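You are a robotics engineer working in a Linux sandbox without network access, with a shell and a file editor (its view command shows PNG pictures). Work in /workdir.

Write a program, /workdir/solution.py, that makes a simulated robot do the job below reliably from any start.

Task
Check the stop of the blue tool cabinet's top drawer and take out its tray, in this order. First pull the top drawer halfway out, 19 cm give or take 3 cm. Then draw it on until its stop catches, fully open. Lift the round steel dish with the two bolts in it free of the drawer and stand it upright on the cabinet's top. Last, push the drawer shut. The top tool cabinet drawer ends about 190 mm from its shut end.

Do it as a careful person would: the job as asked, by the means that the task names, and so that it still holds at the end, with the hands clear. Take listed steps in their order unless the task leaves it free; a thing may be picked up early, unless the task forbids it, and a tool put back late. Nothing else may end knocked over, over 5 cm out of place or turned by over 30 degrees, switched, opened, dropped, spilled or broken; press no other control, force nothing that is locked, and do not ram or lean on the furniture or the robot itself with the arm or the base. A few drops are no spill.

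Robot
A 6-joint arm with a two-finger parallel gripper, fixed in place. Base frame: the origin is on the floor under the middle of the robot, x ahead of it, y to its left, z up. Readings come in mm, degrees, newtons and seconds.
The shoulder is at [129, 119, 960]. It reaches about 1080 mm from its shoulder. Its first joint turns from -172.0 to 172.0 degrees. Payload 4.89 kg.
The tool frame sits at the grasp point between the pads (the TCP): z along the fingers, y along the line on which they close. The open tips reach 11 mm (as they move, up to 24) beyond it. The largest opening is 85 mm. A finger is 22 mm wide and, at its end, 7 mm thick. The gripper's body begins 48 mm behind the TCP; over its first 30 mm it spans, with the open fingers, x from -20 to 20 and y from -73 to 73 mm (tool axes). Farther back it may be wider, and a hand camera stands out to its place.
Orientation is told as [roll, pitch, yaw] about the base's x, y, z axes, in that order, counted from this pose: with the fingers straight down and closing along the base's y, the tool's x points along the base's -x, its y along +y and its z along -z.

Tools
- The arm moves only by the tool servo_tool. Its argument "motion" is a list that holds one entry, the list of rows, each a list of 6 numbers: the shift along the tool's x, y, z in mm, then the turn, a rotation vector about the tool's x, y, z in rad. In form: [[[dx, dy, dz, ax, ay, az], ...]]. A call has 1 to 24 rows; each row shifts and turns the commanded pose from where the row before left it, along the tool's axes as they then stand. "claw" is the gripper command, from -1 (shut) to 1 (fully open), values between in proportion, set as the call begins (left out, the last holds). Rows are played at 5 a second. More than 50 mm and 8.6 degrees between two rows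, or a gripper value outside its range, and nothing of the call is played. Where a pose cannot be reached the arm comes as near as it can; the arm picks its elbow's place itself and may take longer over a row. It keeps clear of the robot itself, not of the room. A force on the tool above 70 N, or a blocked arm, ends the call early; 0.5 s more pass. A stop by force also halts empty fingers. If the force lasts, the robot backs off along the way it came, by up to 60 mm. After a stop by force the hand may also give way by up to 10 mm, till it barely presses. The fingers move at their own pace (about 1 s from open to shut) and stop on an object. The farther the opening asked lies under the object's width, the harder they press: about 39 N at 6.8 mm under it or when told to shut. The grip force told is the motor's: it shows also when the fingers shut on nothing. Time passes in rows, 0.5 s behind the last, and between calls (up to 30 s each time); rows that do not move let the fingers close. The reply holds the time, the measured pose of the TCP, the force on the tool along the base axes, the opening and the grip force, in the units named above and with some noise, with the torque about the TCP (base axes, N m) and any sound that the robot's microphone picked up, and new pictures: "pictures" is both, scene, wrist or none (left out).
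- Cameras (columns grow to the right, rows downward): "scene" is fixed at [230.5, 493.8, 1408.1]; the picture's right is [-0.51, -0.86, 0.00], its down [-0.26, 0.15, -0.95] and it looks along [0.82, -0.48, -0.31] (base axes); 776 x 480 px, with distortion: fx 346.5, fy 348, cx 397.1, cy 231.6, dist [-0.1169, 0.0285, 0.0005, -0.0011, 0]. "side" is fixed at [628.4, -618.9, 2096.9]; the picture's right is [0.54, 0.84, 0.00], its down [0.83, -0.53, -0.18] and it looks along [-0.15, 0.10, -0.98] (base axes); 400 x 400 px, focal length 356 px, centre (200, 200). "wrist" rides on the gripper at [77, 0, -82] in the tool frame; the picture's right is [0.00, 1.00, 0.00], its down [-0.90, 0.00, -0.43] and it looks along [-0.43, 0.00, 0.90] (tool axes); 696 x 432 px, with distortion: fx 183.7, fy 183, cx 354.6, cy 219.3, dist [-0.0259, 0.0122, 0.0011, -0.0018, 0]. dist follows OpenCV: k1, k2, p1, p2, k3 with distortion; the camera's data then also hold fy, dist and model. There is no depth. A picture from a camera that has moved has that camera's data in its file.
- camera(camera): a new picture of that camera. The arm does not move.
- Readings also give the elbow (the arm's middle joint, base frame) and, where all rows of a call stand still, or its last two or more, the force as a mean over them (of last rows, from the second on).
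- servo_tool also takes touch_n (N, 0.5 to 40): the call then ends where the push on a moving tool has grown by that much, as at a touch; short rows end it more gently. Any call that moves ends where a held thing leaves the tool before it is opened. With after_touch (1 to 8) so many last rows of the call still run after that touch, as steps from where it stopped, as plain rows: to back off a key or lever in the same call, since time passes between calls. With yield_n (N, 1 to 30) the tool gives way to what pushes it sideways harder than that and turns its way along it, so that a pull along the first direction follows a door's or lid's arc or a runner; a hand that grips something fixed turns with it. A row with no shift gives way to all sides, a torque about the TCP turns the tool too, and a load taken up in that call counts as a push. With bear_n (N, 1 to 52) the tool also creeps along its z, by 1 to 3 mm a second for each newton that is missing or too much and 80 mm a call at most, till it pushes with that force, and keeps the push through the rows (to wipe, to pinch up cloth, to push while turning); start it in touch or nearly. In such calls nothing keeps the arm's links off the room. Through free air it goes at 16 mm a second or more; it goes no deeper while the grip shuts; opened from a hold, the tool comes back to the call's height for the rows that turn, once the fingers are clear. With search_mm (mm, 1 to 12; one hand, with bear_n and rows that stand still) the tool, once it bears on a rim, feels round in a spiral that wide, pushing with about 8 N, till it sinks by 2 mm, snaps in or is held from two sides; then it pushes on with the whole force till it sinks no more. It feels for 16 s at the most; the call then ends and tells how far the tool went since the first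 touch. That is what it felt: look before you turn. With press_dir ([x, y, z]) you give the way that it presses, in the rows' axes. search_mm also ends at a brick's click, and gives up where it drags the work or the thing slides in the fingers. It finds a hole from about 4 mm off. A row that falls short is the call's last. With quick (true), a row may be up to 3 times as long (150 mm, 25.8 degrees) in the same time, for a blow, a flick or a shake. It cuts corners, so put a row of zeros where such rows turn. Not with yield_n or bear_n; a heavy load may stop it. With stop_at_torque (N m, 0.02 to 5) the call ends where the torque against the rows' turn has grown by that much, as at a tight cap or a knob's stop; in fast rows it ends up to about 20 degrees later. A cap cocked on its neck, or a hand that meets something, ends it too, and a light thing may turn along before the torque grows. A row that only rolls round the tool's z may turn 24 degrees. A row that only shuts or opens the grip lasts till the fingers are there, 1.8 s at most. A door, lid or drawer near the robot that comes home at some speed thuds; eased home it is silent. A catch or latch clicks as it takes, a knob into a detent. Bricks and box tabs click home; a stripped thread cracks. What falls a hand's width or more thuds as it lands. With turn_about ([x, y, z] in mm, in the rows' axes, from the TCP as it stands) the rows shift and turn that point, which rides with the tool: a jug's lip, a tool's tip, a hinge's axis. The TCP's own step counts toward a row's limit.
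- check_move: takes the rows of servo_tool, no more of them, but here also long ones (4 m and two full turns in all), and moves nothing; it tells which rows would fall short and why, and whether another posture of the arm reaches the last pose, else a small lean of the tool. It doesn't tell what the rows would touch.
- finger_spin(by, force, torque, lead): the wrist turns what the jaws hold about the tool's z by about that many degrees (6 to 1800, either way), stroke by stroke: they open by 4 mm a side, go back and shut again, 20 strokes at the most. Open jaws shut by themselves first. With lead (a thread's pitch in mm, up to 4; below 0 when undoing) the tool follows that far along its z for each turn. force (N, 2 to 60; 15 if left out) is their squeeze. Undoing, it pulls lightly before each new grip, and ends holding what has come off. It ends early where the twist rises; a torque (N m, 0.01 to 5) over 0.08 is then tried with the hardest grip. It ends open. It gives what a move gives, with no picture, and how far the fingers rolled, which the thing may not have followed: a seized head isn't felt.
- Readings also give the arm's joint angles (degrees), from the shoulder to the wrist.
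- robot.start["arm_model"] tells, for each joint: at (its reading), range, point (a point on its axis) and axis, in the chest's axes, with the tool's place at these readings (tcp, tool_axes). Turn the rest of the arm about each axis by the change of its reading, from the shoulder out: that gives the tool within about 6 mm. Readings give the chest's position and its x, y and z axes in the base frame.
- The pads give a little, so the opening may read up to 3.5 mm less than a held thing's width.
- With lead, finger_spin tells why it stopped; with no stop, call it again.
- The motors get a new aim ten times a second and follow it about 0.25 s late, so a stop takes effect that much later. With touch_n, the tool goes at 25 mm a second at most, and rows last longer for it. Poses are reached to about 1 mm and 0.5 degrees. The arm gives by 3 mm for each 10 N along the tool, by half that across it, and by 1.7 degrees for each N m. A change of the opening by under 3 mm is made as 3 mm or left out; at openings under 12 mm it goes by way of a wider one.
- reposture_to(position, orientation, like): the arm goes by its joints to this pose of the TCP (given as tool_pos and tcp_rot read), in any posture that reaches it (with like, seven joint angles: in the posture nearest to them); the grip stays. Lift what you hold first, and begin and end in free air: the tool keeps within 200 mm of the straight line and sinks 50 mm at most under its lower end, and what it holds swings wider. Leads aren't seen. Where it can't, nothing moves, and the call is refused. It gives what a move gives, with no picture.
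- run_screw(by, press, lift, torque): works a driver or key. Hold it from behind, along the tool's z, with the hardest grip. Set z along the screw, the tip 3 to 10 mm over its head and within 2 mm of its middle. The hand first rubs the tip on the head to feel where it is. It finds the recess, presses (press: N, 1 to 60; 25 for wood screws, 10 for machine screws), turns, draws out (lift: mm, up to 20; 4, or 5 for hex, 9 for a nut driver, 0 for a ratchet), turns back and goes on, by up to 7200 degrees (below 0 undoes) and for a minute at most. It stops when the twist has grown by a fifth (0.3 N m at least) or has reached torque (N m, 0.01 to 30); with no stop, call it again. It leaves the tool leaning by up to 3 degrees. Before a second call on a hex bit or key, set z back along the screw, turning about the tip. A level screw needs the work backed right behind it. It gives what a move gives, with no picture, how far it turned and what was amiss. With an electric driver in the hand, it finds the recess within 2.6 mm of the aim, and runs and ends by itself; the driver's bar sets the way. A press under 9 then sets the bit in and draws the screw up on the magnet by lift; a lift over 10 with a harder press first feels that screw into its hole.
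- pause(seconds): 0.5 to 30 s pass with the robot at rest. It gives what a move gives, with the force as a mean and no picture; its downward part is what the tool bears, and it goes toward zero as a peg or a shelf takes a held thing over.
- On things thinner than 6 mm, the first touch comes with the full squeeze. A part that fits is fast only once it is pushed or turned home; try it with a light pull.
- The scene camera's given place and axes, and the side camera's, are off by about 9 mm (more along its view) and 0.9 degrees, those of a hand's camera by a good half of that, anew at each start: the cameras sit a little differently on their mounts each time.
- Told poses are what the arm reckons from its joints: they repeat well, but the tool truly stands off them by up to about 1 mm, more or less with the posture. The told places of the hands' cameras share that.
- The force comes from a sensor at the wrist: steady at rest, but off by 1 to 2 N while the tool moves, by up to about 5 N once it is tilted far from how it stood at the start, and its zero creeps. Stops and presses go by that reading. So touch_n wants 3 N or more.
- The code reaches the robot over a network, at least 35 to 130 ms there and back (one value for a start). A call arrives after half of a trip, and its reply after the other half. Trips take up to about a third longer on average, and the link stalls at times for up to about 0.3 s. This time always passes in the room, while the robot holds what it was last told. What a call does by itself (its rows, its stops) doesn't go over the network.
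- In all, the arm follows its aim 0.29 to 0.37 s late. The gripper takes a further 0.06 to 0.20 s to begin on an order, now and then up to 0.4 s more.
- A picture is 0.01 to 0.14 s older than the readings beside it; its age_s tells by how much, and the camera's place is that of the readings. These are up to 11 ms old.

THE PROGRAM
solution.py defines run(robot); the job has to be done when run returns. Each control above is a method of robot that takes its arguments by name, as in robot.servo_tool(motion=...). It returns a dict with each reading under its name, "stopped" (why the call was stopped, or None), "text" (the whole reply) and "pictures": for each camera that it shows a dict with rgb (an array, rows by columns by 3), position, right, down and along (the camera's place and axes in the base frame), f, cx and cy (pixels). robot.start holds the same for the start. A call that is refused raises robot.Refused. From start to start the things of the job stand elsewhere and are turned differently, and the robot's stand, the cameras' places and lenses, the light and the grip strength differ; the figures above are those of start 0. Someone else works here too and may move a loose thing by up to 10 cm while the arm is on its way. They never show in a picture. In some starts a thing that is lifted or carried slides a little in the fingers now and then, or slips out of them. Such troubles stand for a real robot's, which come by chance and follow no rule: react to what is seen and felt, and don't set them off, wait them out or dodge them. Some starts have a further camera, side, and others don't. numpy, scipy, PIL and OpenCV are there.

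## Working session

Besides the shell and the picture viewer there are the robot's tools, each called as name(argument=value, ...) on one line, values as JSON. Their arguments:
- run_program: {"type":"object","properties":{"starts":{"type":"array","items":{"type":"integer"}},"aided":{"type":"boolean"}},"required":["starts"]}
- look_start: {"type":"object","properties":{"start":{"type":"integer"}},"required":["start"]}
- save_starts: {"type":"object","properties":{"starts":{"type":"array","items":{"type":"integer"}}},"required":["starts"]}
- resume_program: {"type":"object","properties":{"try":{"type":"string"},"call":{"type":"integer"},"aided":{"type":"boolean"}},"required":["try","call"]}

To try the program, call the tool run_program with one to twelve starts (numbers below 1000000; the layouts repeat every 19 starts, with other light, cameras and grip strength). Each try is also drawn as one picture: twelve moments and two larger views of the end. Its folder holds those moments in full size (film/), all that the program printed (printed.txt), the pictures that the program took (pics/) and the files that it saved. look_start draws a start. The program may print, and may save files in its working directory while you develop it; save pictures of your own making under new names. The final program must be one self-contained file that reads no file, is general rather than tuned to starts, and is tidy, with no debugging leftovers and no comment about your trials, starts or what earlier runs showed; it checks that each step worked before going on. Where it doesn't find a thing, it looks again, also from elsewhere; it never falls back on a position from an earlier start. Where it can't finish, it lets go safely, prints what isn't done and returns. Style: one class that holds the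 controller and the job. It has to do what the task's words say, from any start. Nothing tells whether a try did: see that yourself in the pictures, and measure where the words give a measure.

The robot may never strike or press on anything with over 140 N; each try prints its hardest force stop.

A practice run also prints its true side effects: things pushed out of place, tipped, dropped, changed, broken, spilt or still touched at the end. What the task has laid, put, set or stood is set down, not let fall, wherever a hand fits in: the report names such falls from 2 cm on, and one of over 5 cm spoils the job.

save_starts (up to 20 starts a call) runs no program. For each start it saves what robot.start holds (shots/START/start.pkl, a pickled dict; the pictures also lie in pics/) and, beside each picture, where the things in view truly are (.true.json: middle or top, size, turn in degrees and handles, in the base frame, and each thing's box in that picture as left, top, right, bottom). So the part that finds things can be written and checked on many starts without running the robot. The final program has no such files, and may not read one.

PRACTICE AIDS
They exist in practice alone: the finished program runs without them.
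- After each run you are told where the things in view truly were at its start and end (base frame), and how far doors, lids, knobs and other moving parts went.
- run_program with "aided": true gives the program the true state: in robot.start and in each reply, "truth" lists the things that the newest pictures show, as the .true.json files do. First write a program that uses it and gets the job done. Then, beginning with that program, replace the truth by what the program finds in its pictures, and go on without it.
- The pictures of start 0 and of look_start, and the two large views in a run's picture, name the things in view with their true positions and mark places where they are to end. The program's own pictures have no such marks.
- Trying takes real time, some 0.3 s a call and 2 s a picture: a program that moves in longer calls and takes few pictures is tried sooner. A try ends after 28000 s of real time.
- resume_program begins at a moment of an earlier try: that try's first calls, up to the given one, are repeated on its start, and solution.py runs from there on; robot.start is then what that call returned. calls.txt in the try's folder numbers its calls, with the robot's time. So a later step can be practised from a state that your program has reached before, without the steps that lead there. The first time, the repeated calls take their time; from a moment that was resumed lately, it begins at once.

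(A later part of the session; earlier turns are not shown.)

run_program(starts=[1,3,4,5,6,7,13,16])

```text
start 1: the program ran to its end; ended at 33 s after 15 calls; force stops 0; side effects: none; picture: runs/008_start1/film.png
truly, at the start (base frame, mm): top tool cabinet drawer middle [163.0, 897.0, 872.0], slid to 0.0 (shut 0.0, open 375.0); tool cabinet top top [93.0, 967.0, 960.0], turned 45.0 degrees
truly, at the end (base frame, mm): top tool cabinet drawer middle [163.0, 897.0, 872.0], slid to 0.0 (shut 0.0, open 375.0); tool cabinet top top [93.0, 967.0, 960.0], turned 45.0 degrees; bolt middle [120.0, 813.0, 969.0], turned -34.0 degrees; bolt middle [35.0, 841.0, 969.0], turned -115.0 degrees; second tool cabinet drawer middle [163.0, 897.0, 779.0], slid to 0.0 (shut 0.0, open 375.0); folded cleaning cloth middle [-117.0, 859.0, 970.0], turned -135.0 degrees
truly, parts that move: top tool cabinet drawer slides from 0 (shut) to 375 (open) mm: 0 at the start, 0 to 0 on the way, 0 at the end; second tool cabinet drawer slides from 0 (shut) to 375 (open) mm: 0 at the start, 0 to 0 on the way, 0 at the end
   t7 n26 {} p [ -63.5  440.8 1421.2] F [-0.4  0.2 -0.4] w 85.3 0.1 q [ 89  -8  62  75  90 -90] 
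  look v01 
 search_cabinet -> 0.8271223306655884 origin [100. 960.   0.] yaw 45.00 mount [0.0, 0.0, 0.0, 0.0, 0.0, 0.0] (0.3s)
   t10 n9 {} p [-177.6 -162.5 1377.3] F [-0.2  0.5 -1.3] w 85.3 0.0 q [  75   20   42   92   84 -101] 
 take_best -> [array([-176.6, -162.5, 1375.7]), array([ 36.8,  33.8, -86.6])] look best [(1.0, -0.25)] (0.0s)
  look v02 
 search_cabinet -> 0.678790807723999 origin [ 90. 980.   0.] yaw 45.00 mount [0.0, 0.0, 0.0, 0.0, 0.0, 0.0] (0.2s)
 fit_cabinet -> 0.8812785388127854 origin [ 78.3 962.    0. ] yaw 44.26 mount [5.62, -4.22, 8.79, -1.45, -0.23, 0.82] (0.1s)
   t18 n25 {} p [-148.5 -147.1 1322.1] F [-0.9  0.2 -0.9] w 85.3 0.0 q [ 77  22  49 100  84  79] 
 take_best -> [array([-149.4, -147.6, 1323.7]), array([ 35.6,  35.1, -86.6])] look best [(1.0, -0.25)] (0.0s)
  look v03 
   t22 n13 {} p [ -70.8 -124.4 1223. ] F [-0.6  0.8 -1.2] w 85.3 0.0 q [ 76  38  33  91  86 -10] 
 take_best -> [array([ -71.2, -124.1, 1223.1]), array([ 25.4,  22.9, -94. ])] look best [(1.0, -0.17)] (0.0s)
  look v04 
 fit_cabinet -> 0.7645161290322581 origin [102.2 974.4   0. ] yaw 44.97 mount [0.53, -0.81, -2.44, -0.03, 0.04, 0.32] (0.2s)
   t26 n15 {} p [ -39.1 -251.8 1185. ] F [-0.1  0.5 -0.5] w 85.3 0.0 q [66 38 35 83 88 80] 
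 take_best -> [array([ -38.7, -252.2, 1184.1]), array([ 14.9,   8.9, -98.5])] look best [(1.0, -0.08)] (0.0s)
  look v05 
   t33 n26 {} p [ -38.6 -251.9 1183.3] F [-0.2 -0.1  0.1] w 85.3 0.0 q [  66   38   35   83   89 -100] 
 take_best -> [array([ -38.7, -252.2, 1184.1]), array([ 14.9,   8.9, -98.5])] look best [(1.0, -0.08)] (0.0s)
  look v06

start 3: the program ran to its end; ended at 29 s after 14 calls; force stops 0; side effects: none; picture: runs/008_start3/film.png
truly, at the start (base frame, mm): top tool cabinet drawer middle [128.0, 933.0, 872.0], slid to 0.0 (shut 0.0, open 375.0); tool cabinet top top [58.0, 1003.0, 960.0], turned 45.0 degrees; bolt middle [85.0, 849.0, 969.0], turned -34.0 degrees; bolt middle [0.0, 877.0, 969.0], turned -115.0 degrees
truly, at the end (base frame, mm): top tool cabinet drawer middle [128.0, 933.0, 872.0], slid to 0.0 (shut 0.0, open 375.0); tool cabinet top top [58.0, 1003.0, 960.0], turned 45.0 degrees; bolt middle [85.0, 849.0, 969.0], turned -34.0 degrees; bolt middle [0.0, 877.0, 969.0], turned -115.0 degrees; folded cleaning cloth middle [-152.0, 894.0, 970.0], turned -135.0 degrees; second tool cabinet drawer middle [128.0, 933.0, 779.0], slid to 0.0 (shut 0.0, open 375.0)
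truly, parts that move: top tool cabinet drawer slides from 0 (shut) to 375 (open) mm: 0 at the start, 0 to 0 on the way, 0 at the end; second tool cabinet drawer slides from 0 (shut) to 375 (open) mm: 0 at the start, 0 to 0 on the way, 0 at the end
   t5 n23 {} p [  80.6  457.4 1421.3] F [ 0.6  0.6 -0.3] w 85.3 0.1 q [ 70  -8  62  75  90 -90] 
  look v01 
 search_cabinet -> 0.7544883489608765 origin [  60. 1000.    0.] yaw 45.00 mount [0.0, 0.0, 0.0, 0.0, 0.0, 0.0] (0.3s)
   t8 n9 {} p [-168.5 -170.8 1375.1] F [ 1.  -0.3  1. ] w 85.3 0.0 q [  78   29   30   88   84 -100] 
 take_best -> [array([-169.7, -169.7, 1375.7]), array([ 35.4,  35.4, -86.6])] look best [(1.0, -0.25)] (0.0s)
  look v02 
 search_cabinet -> 0.6783187389373779 origin [  60. 1010.    0.] yaw 45.00 mount [0.0, 0.0, 0.0, 0.0, 0.0, 0.0] (0.2s)
 fit_cabinet -> 0.8557692307692307 origin [ 45. 998.   0.] yaw 44.01 mount [5.38, -4.13, 8.48, -1.29, -0.33, 0.66] (0.1s)
   t15 n25 {} p [-142.3 -152.6 1323.1] F [1.2 0.1 0.9] w 85.3 0.1 q [79 29 39 97 84 80] 
 take_best -> [array([-143.6, -153.2, 1323.7]), array([ 34.2,  36.5, -86.6])] look best [(1.0, -0.25)] (0.0s)
  look v03 
   t19 n13 {} p [-100.1 -158.8 1202.6] F [1.3 0.3 0.7] w 85.3 0.0 q [ 77  28  58 116  85 -10] 
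 take_best -> [array([-100.1, -157.9, 1202.5]), array([ 35.7,  35. , -86.6])] look best [(1.0, -0.25)] (0.0s)
  look v04 
 fit_cabinet -> 0.7057902973395931 origin [  52.6 1000.8    0. ] yaw 42.67 mount [3.51, -5.35, 4.79, -0.54, -0.88, 2.35] (0.2s)
   t23 n14 {} p [ -36.5 -256.2 1184.1] F [ 0.1 -0.1 -0.1] w 85.3 0.0 q [70 40 32 82 88 80] 
 take_best -> [array([ -35.9, -256.3, 1184.1]), array([ 13.8,  10.5, -98.5])] look best [(1.0, -0.08)] (0.0s)
  look v05 
   t29 n26 {} p [ -36.6 -256.6 1183.8] F [ 0.4 -0.1  0.2] w 85.3 0.1 q [  70   40   32   82   88 -100] 
 take_best -> [array([ -35.9, -256.3, 1184.1]), array([ 13.8,  10.5, -98.5])] look best [(1.0, -0.08)] (0.0s)
  look v06

start 4: the program ran to its end; ended at 28 s after 14 calls; force stops 0; side effects: none; picture: runs/008_start4/film.png
truly, at the start (base frame, mm): top tool cabinet drawer middle [1004.0, -199.0, 872.0], slid to 0.0 (shut 0.0, open 375.0); tool cabinet top top [1073.0, -129.0, 960.0], turned -45.0 degrees
truly, at the end (base frame, mm): top tool cabinet drawer middle [1004.0, -199.0, 872.0], slid to 0.0 (shut 0.0, open 375.0); tool cabinet top top [1073.0, -129.0, 960.0], turned -45.0 degrees; bolt middle [919.0, -156.0, 969.0], turned -124.0 degrees; bolt middle [948.0, -71.0, 969.0], turned 155.0 degrees; folded cleaning cloth middle [965.0, 81.0, 970.0], turned 135.0 degrees; second tool cabinet drawer middle [1004.0, -199.0, 779.0], slid to 0.0 (shut 0.0, open 375.0)
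truly, parts that move: top tool cabinet drawer slides from 0 (shut) to 375 (open) mm: 0 at the start, 0 to 0 on the way, 0 at the end; second tool cabinet drawer slides from 0 (shut) to 375 (open) mm: 0 at the start, 0 to 0 on the way, 0 at the end
   t2 n8 {} p [ 369.3 -338.8 1421.1] F [ 0.   0.5 -0.5] w 85.1 0.1 q [-65  -8  62  75  90 -90] 
  look v01 
 search_cabinet -> 0.760253369808197 origin [1060. -130.    0.] yaw -45.00 mount [0.0, 0.0, 0.0, 0.0, 0.0, 0.0] (0.3s)
   t6 n13 {} p [-245.2 -188.1 1327.7] F [0.1 0.2 0.6] w 85.1 0.1 q [ -22    9   71  118   81 -101] 
 take_best -> [array([-244.4, -188.3, 1327.7]), array([ 50.9,  39.2, -76.6])] look best [(1.0, -0.33)] (0.0s)
  look v02 
 search_cabinet -> 0.7149911522865295 origin [1070. -130.    0.] yaw -45.00 mount [0.0, 0.0, 0.0, 0.0, 0.0, 0.0] (0.2s)
 fit_cabinet -> 0.9142857142857143 origin [1067.3 -119.1    0. ] yaw -45.75 mount [0.14, -0.07, 0.16, -0.81, -0.19, 0.65] (0.1s)
   t13 n26 {} p [-163.4 -132.7 1324.1] F [-0.3  0.3  0.5] w 85.1 0.1 q [-18  32  33  95  84  80] 
 take_best -> [array([-163.2, -132.2, 1323.7]), array([ 38.8,  31.5, -86.6])] look best [(1.0, -0.25)] (0.0s)
  look v03 
   t17 n13 {} p [-112.2 -143.2 1203.3] F [-0.1  0.4  1.3] w 85.1 0.1 q [-20  32  51 113  85 -10] 
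 take_best -> [array([-112.9, -142.9, 1202.5]), array([ 40.3,  29.6, -86.6])] look best [(1.0, -0.25)] (0.0s)
  look v04 
 fit_cabinet -> 0.7135761589403974 origin [1072.2 -123.2    0. ] yaw -46.95 mount [-0.76, 2.73, 3.29, -0.09, -0.76, 1.41] (0.3s)
   t21 n14 {} p [ -78.5 -271.7 1171.9] F [0.1 0.5 0.7] w 85.1 0.0 q [-29  31  52 104  86  80] 
 take_best -> [array([ -78. , -271.6, 1172.3]), array([ 30. ,  16.4, -94. ])] look best [(1.0, -0.17)] (0.0s)
  look v05 
   t28 n26 {} p [ -78.4 -271.5 1172.3] F [ 0.5  0.5 -0.5] w 85.1 0.1 q [ -29   31   53  104   86 -100] 
 take_best -> [array([ -78. , -271.6, 1172.3]), array([ 30. ,  16.4, -94. ])] look best [(1.0, -0.17)] (0.0s)
  look v06

start 5: the program ran to its end; ended at 27 s after 14 calls; force stops 0; side effects: none; picture: runs/008_start5/film.png
truly, at the start (base frame, mm): top tool cabinet drawer middle [615.0, -685.0, 872.0], slid to 0.0 (shut 0.0, open 375.0); tool cabinet top top [684.0, -755.0, 960.0], turned -135.0 degrees
truly, at the end (base frame, mm): top tool cabinet drawer middle [615.0, -685.0, 872.0], slid to 0.0 (shut 0.0, open 375.0); tool cabinet top top [684.0, -755.0, 960.0], turned -135.0 degrees; bolt middle [658.0, -601.0, 969.0], turned 146.0 degrees; bolt middle [742.0, -629.0, 969.0], turned 65.0 degrees; second tool cabinet drawer middle [615.0, -685.0, 779.0], slid to 0.0 (shut 0.0, open 375.0)
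truly, parts that move: top tool cabinet drawer slides from 0 (shut) to 375 (open) mm: 0 at the start, 0 to 0 on the way, 0 at the end; second tool cabinet drawer slides from 0 (shut) to 375 (open) mm: 0 at the start, 0 to 0 on the way, 0 at the end
   t3 n9 {} p [ 230.6 -443.3 1398.2] F [0.4 0.5 0.6] w 85.1 0.1 q [-85  -6  64  76  90 -90] ["out of reach, approached as far as the arm can: row 9 (row 9: the arm would meet the robot's body; short by 29"]
  look v01 
 search_cabinet -> 0.8807432055473328 origin [ 670. -750.    0.] yaw -135.00 mount [0.0, 0.0, 0.0, 0.0, 0.0, 0.0] (0.3s)
   t6 n9 {} p [ -24.8 -238.6 1376.1] F [-0.6 -1.1 -0.3] w 85.1 0.1 q [ -64   22   41   92   84 -101] 
 take_best -> [array([ -24.5, -238.7, 1375.7]), array([  5.1,  49.7, -86.6])] look best [(1.0, -0.25)] (0.0s)
  look v02 
 search_cabinet -> 0.6515060663223267 origin [ 680. -760.    0.] yaw -138.00 mount [0.0, 0.0, 0.0, 0.0, 0.0, 0.0] (0.2s)
 fit_cabinet -> 0.9880239520958084 origin [ 681.3 -760.9    0. ] yaw -135.25 mount [-0.67, 0.5, -1.04, -0.27, -0.15, 0.1] (0.1s)
   t13 n26 {} p [ -19.8 -209.6 1323.8] F [-0.3 -1.1  0.6] w 85.1 0.1 q [-63  26  44  99  84  80] 
 take_best -> [array([ -20.2, -209. , 1323.7]), array([  4.8,  49.8, -86.6])] look best [(1.0, -0.25)] (0.0s)
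  look v03 
   t16 n13 {} p [ -10.1 -155.7 1223.3] F [-0.2 -0.9  0.8] w 85.1 0.1 q [-62  39  32  91  86 -10] 
 take_best -> [array([  -9.8, -155.3, 1223.1]), array([  3.5,  34. , -94. ])] look best [(1.0, -0.17)] (0.0s)
  look v04 
 fit_cabinet -> 0.6885813148788927 origin [ 684.  -759.8    0. ] yaw -134.86 mount [6.33, -8.79, 5.74, -0.65, -0.61, -0.63] (0.2s)
   t20 n13 {} p [  -5.5 -273.1 1184.2] F [-0.4  0.2  0.2] w 85.1 0.1 q [-64  24  58  92  88  79] 
 take_best -> [array([  -5.9, -273.8, 1184.1]), array([  2.3,  17.2, -98.5])] look best [(1.0, -0.08)] (0.0s)
  look v05 
   t27 n26 {} p [  -5.9 -273.8 1183.5] F [-0.5  0.1  0.1] w 85.1 0.1 q [ -64   23   59   92   88 -102] 
 take_best -> [array([  -5.9, -273.8, 1184.1]), array([  2.3,  17.2, -98.5])] look best [(1.0, -0.08)] (0.0s)
  look v06

start 6: the program ran to its end; ended at 28 s after 14 calls; force stops 0; side effects: none; picture: runs/008_start6/film.png
truly, at the start (base frame, mm): top tool cabinet drawer middle [250.0, -919.0, 872.0], slid to 0.0 (shut 0.0, open 375.0); tool cabinet top top [250.0, -1018.0, 960.0], turned 180.0 degrees
truly, at the end (base frame, mm): top tool cabinet drawer middle [250.0, -919.0, 872.0], slid to 0.0 (shut 0.0, open 375.0); tool cabinet top top [250.0, -1018.0, 960.0], turned 180.0 degrees; bolt middle [340.0, -890.0, 969.0], turned 101.0 degrees; bolt middle [380.0, -970.0, 969.0], turned 20.0 degrees; second tool cabinet drawer middle [250.0, -919.0, 779.0], slid to 0.0 (shut 0.0, open 375.0)
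truly, parts that move: top tool cabinet drawer slides from 0 (shut) to 375 (open) mm: 0 at the start, 0 to 0 on the way, 0 at the end; second tool cabinet drawer slides from 0 (shut) to 375 (open) mm: 0 at the start, 0 to 0 on the way, 0 at the end
   t2 n7 {} p [ 453.6 -233.7 1421. ] F [ 0.1  0.4 -0.8] w 85.2 0.0 q [-48  -8  62  75  90 -90] 
  look v01 
 search_cabinet -> 0.6559305191040039 origin [  250. -1010.     0.] yaw 180.00 mount [0.0, 0.0, 0.0, 0.0, 0.0, 0.0] (0.3s)
   t7 n16 {} p [  55.9 -303.1 1327.3] F [-0.1 -1.2 -2.3] w 85.2 0.0 q [ -93   12   68  118   81 -101] 
 take_best -> [array([  57.1, -303.2, 1327.7]), array([-11.9,  63.2, -76.6])] look best [(1.0, -0.33)] (0.0s)
  look v02 
 search_cabinet -> 0.6167013049125671 origin [  240. -1020.     0.] yaw 180.00 mount [0.0, 0.0, 0.0, 0.0, 0.0, 0.0] (0.2s)
 fit_cabinet -> 0.7741935483870968 origin [  240.6 -1018.5     0. ] yaw 179.39 mount [-3.39, 1.76, -3.66, -0.3, -0.16, 0.21] (0.1s)
   t14 n26 {} p [  50.2 -265.1 1280.8] F [-0.2 -0.6 -2.6] w 85.2 0.0 q [-93  17  67 124  82  80] 
 take_best -> [array([  50. , -265.3, 1281.7]), array([-11.9,  63.2, -76.6])] look best [(1.0, -0.33)] (0.0s)
  look v03 
   t18 n13 {} p [  27.2 -197.7 1203. ] F [-0.4 -0.9 -1.8] w 85.2 0.0 q [-90  32  52 114  84  -9] 
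 take_best -> [array([  27.5, -197.3, 1202.5]), array([ -9.8,  49. , -86.6])] look best [(1.0, -0.25)] (0.0s)
  look v04 
 fit_cabinet -> 0.6445182724252492 origin [  245.9 -1019.2     0. ] yaw -178.55 mount [-1.27, -6.35, 6.18, -0.53, 0.62, -1.7] (0.3s)
   t21 n13 {} p [   9.6 -272.7 1184.1] F [ 0.2 -0.3 -0.4] w 85.2 0.1 q [-88  33  44  87  88  79] 
 take_best -> [array([   8.9, -273.3, 1184.1]), array([ -3.4,  17. , -98.5])] look best [(1.0, -0.08)] (0.0s)
  look v05 
   t28 n26 {} p [   9.2 -273.3 1183.8] F [-0.1 -0.2 -0.6] w 85.2 0.1 q [ -88   33   43   86   88 -100] 
 take_best -> [array([   8.9, -273.3, 1184.1]), array([ -3.4,  17. , -98.5])] look best [(1.0, -0.08)] (0.0s)
  look v06

start 7: the program ran to its end; ended at 29 s after 14 calls; force stops 0; side effects: none; picture: runs/008_start7/film.png
truly, at the start (base frame, mm): top tool cabinet drawer middle [850.0, 519.0, 872.0], slid to 0.0 (shut 0.0, open 375.0); tool cabinet top top [850.0, 618.0, 960.0], turned 0.0 degrees
truly, at the end (base frame, mm): top tool cabinet drawer middle [850.0, 519.0, 872.0], slid to 0.0 (shut 0.0, open 375.0); tool cabinet top top [850.0, 618.0, 960.0], turned 0.0 degrees; bolt middle [760.0, 490.0, 969.0], turned -79.0 degrees; bolt middle [720.0, 570.0, 969.0], turned -160.0 degrees; folded cleaning cloth middle [625.0, 690.0, 970.0], turned 180.0 degrees; second tool cabinet drawer middle [850.0, 519.0, 779.0], slid to 0.0 (shut 0.0, open 375.0)
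truly, parts that move: top tool cabinet drawer slides from 0 (shut) to 375 (open) mm: 0 at the start, 0 to 0 on the way, 0 at the end; second tool cabinet drawer slides from 0 (shut) to 375 (open) mm: 0 at the start, 0 to 0 on the way, 0 at the end
   t4 n13 {} p [ 504.1  113.7 1420.7] F [-0.7 -0.1 -0.6] w 85.2 0.0 q [ -2  -8  62  75  90 -90] 
  look v01 
 search_cabinet -> 0.8150305151939392 origin [860. 630.   0.] yaw 0.00 mount [0.0, 0.0, 0.0, 0.0, 0.0, 0.0] (0.3s)
   t7 n10 {} p [-243.4 -190.3 1328.8] F [ 1.1 -0.5 -2.2] w 85.2 0.0 q [  24   10   69  119   81 -101] 
 take_best -> [array([-242.4, -190.9, 1327.7]), array([ 50.5,  39.8, -76.6])] look best [(1.0, -0.33)] (0.0s)
  look v02 
 search_cabinet -> 0.7228792905807495 origin [840. 630.   0.] yaw 0.00 mount [0.0, 0.0, 0.0, 0.0, 0.0, 0.0] (0.2s)
 fit_cabinet -> 0.9 origin [828.7 631.5   0. ] yaw -0.13 mount [4.23, -2.19, 4.54, -0.9, 0.15, 0.92] (0.1s)
   t14 n26 {} p [-162.2 -133.3 1323.3] F [ 0.5  0.1 -1.3] w 85.2 0.0 q [28 28 40 97 84 80] 
 take_best -> [array([-162. , -133.7, 1323.7]), array([ 38.6,  31.8, -86.6])] look best [(1.0, -0.25)] (0.0s)
  look v03 
   t18 n13 {} p [-111.8 -144.8 1202.9] F [ 0.  -0.5 -1.2] w 85.2 0.0 q [ 26  29  57 115  85 -10] 
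 take_best -> [array([-112.2, -143.8, 1202.5]), array([ 40.1,  29.9, -86.6])] look best [(1.0, -0.25)] (0.0s)
  look v04 
 fit_cabinet -> 0.7943661971830986 origin [841.4 621.1   0. ] yaw -1.96 mount [3.41, -8.03, 0.84, 0.14, -0.48, 2.15] (0.2s)
   t22 n14 {} p [ -78.1 -271.8 1171.5] F [-0.1 -0.2 -1.3] w 85.2 0.0 q [ 16  28  58 105  86  80] 
 take_best -> [array([ -77.9, -271.9, 1172.3]), array([ 30. ,  16.5, -94. ])] look best [(1.0, -0.17)] (0.0s)
  look v05 
   t29 n26 {} p [ -78.6 -271.1 1171.7] F [ 0.  -0.3 -1.2] w 85.2 0.1 q [  16   27   59  106   86 -100] 
 take_best -> [array([ -77.9, -271.9, 1172.3]), array([ 30. ,  16.5, -94. ])] look best [(1.0, -0.17)] (0.0s)
  look v06

start 13: the program ran to its end; ended at 27 s after 14 calls; force stops 0; side effects: none; picture: runs/008_start13/film.png
truly, at the start (base frame, mm): top tool cabinet drawer middle [600.0, -569.0, 872.0], slid to 0.0 (shut 0.0, open 375.0); tool cabinet top top [600.0, -668.0, 960.0], turned 180.0 degrees; bolt middle [690.0, -540.0, 969.0], turned 101.0 degrees
truly, at the end (base frame, mm): top tool cabinet drawer middle [600.0, -569.0, 872.0], slid to 0.0 (shut 0.0, open 375.0); tool cabinet top top [600.0, -668.0, 960.0], turned 180.0 degrees; bolt middle [690.0, -540.0, 969.0], turned 101.0 degrees; bolt middle [730.0, -620.0, 969.0], turned 20.0 degrees; folded cleaning cloth middle [825.0, -740.0, 970.0], turned 0.0 degrees
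truly, parts that move: top tool cabinet drawer slides from 0 (shut) to 375 (open) mm: 0 at the start, 0 to 0 on the way, 0 at the end; second tool cabinet drawer slides from 0 (shut) to 375 (open) mm: 0 at the start, 0 to 0 on the way, 0 at the end
   t2 n8 {} p [ 481.5 -180.1 1421.2] F [-1.   2.  -0.2] w 85.1 0.1 q [-40  -8  62  75  90 -90] 
  look v01 
 search_cabinet -> 0.7371653318405151 origin [ 590. -680.    0.] yaw 180.00 mount [0.0, 0.0, 0.0, 0.0, 0.0, 0.0] (0.3s)
   t6 n9 {} p [ 148.3 -189.9 1375.9] F [ 1.4 -2.2  0.4] w 85.1 0.1 q [ -68    5   62   96   82 -104] 
 take_best -> [array([ 147.6, -189.3, 1375.7]), array([-30.7,  39.4, -86.6])] look best [(1.0, -0.25)] (0.0s)
  look v02 
 search_cabinet -> 0.6995930671691895 origin [ 590. -670.    0.] yaw 180.00 mount [0.0, 0.0, 0.0, 0.0, 0.0, 0.0] (0.2s)
 fit_cabinet -> 0.642570281124498 origin [ 582.5 -670.6    0. ] yaw -179.64 mount [0.46, -0.34, 0.72, 0.21, -0.1, -0.18] (0.1s)
   t13 n26 {} p [  87.  -114.1 1354.1] F [ 0.5 -1.3  0.3] w 85.1 0.1 q [-64  25  34  79  86  78] 
 take_best -> [array([  87.6, -113.9, 1354.7]), array([-20.9,  27.1, -94. ])] look best [(1.0, -0.17)] (0.0s)
  look v03 
   t16 n14 {} p [  32.   -96.6 1235.3] F [ 0.4 -0.7  0.4] w 85.1 0.0 q [-60  34  34  78  88 -11] 
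 take_best -> [array([  31.4,  -97.1, 1235.7]), array([-11.2,  13.3, -98.5])] look best [(1.0, -0.08)] (0.0s)
  look v04 
 fit_cabinet -> 0.6801948051948052 origin [ 590.2 -668.8    0. ] yaw -179.86 mount [-6.61, 0.79, 1.18, -0.53, -0.09, 0.33] (0.2s)
   t20 n12 {} p [   0.4 -229.2 1187.8] F [-0.1  0.2 -0.5] w 85.1 0.1 q [-51  27  50  77  90  79] 
 take_best -> [array([   0., -229., 1188.]), array([   0.,    0., -100.])] look best [(1.0, 0.0)] (0.0s)
  look v05 
   t27 n26 {} p [   0.6 -228.1 1187.9] F [-0.4 -0.2 -0.5] w 85.1 0.2 q [ -51   27   49   76   90 -101] 
 take_best -> [array([   0., -229., 1188.]), array([   0.,    0., -100.])] look best [(1.0, 0.0)] (0.0s)
  look v06

start 16: the program ran to its end; ended at 28 s after 14 calls; force stops 0; side effects: none; picture: runs/008_start16/film.png
truly, at the start (base frame, mm): top tool cabinet drawer middle [800.0, 619.0, 872.0], slid to 0.0 (shut 0.0, open 375.0); tool cabinet top top [800.0, 718.0, 960.0], turned 0.0 degrees
truly, at the end (base frame, mm): top tool cabinet drawer middle [800.0, 619.0, 872.0], slid to 0.0 (shut 0.0, open 375.0); tool cabinet top top [800.0, 718.0, 960.0], turned 0.0 degrees; bolt middle [710.0, 590.0, 969.0], turned -79.0 degrees; bolt middle [670.0, 670.0, 969.0], turned -160.0 degrees; folded cleaning cloth middle [575.0, 790.0, 970.0], turned 180.0 degrees; second tool cabinet drawer middle [800.0, 619.0, 779.0], slid to 0.0 (shut 0.0, open 375.0)
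truly, parts that move: top tool cabinet drawer slides from 0 (shut) to 375 (open) mm: 0 at the start, 0 to 0 on the way, 0 at the end; second tool cabinet drawer slides from 0 (shut) to 375 (open) mm: 0 at the start, 0 to 0 on the way, 0 at the end
   t3 n12 {} p [ 511.1   78.4 1421. ] F [ 1.7  0.5 -0.1] w 85.3 0.0 q [ -7  -8  62  75  90 -90] 
  look v01 
 search_cabinet -> 0.8288089036941528 origin [810. 710.   0.] yaw 0.00 mount [0.0, 0.0, 0.0, 0.0, 0.0, 0.0] (0.3s)
   t7 n12 {} p [-222.7 -211.3 1329.4] F [ 0.9  1.7 -0.1] w 85.3 0.0 q [  30   12   66  118   82 -100] 
 take_best -> [array([-224.1, -212.1, 1327.7]), array([ 46.7,  44.2, -76.6])] look best [(1.0, -0.33)] (0.0s)
  look v02 
 search_cabinet -> 0.7066517472267151 origin [800. 720.   0.] yaw 0.00 mount [0.0, 0.0, 0.0, 0.0, 0.0, 0.0] (0.2s)
 fit_cabinet -> 0.9223300970873787 origin [785.3 724.    0. ] yaw -0.37 mount [5.46, -2.78, 5.87, -0.83, 0.05, 0.79] (0.1s)
   t14 n26 {} p [-148.4 -149.3 1324.3] F [0.7 1.1 0.3] w 85.3 0.0 q [34 35 28 93 84 80] 
 take_best -> [array([-147.7, -149.3, 1323.7]), array([ 35.2,  35.6, -86.6])] look best [(0.93, -0.25)] (0.0s)
  look v03 
   t18 n13 {} p [-101.8 -155.1 1202.2] F [ 0.9  1.3 -0.1] w 85.3 0.1 q [ 32  33  50 113  85  -9] 
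 take_best -> [array([-102.6, -155.2, 1202.5]), array([ 36.6,  34. , -86.6])] look best [(1.0, -0.25)] (0.0s)
  look v04 
 fit_cabinet -> 0.7559429477020603 origin [796.  720.2   0. ] yaw -2.07 mount [3.06, -4.07, 5.61, 0.13, -0.5, 1.98] (0.2s)
   t22 n14 {} p [ -72.  -281.5 1173.3] F [0.8 0.9 0.2] w 85.3 0.1 q [ 23  30  55 104  86  80] 
 take_best -> [array([ -71.9, -281.4, 1172.3]), array([ 27.6,  20.2, -94. ])] look best [(1.0, -0.17)] (0.0s)
  look v05 
   t28 n26 {} p [ -72.2 -281.  1172.1] F [0.8 1.5 0.2] w 85.3 0.1 q [  23   29   55  104   86 -100] 
 take_best -> [array([ -71.9, -281.4, 1172.3]), array([ 27.6,  20.2, -94. ])] look best [(1.0, -0.17)] (0.0s)
  look v06
```

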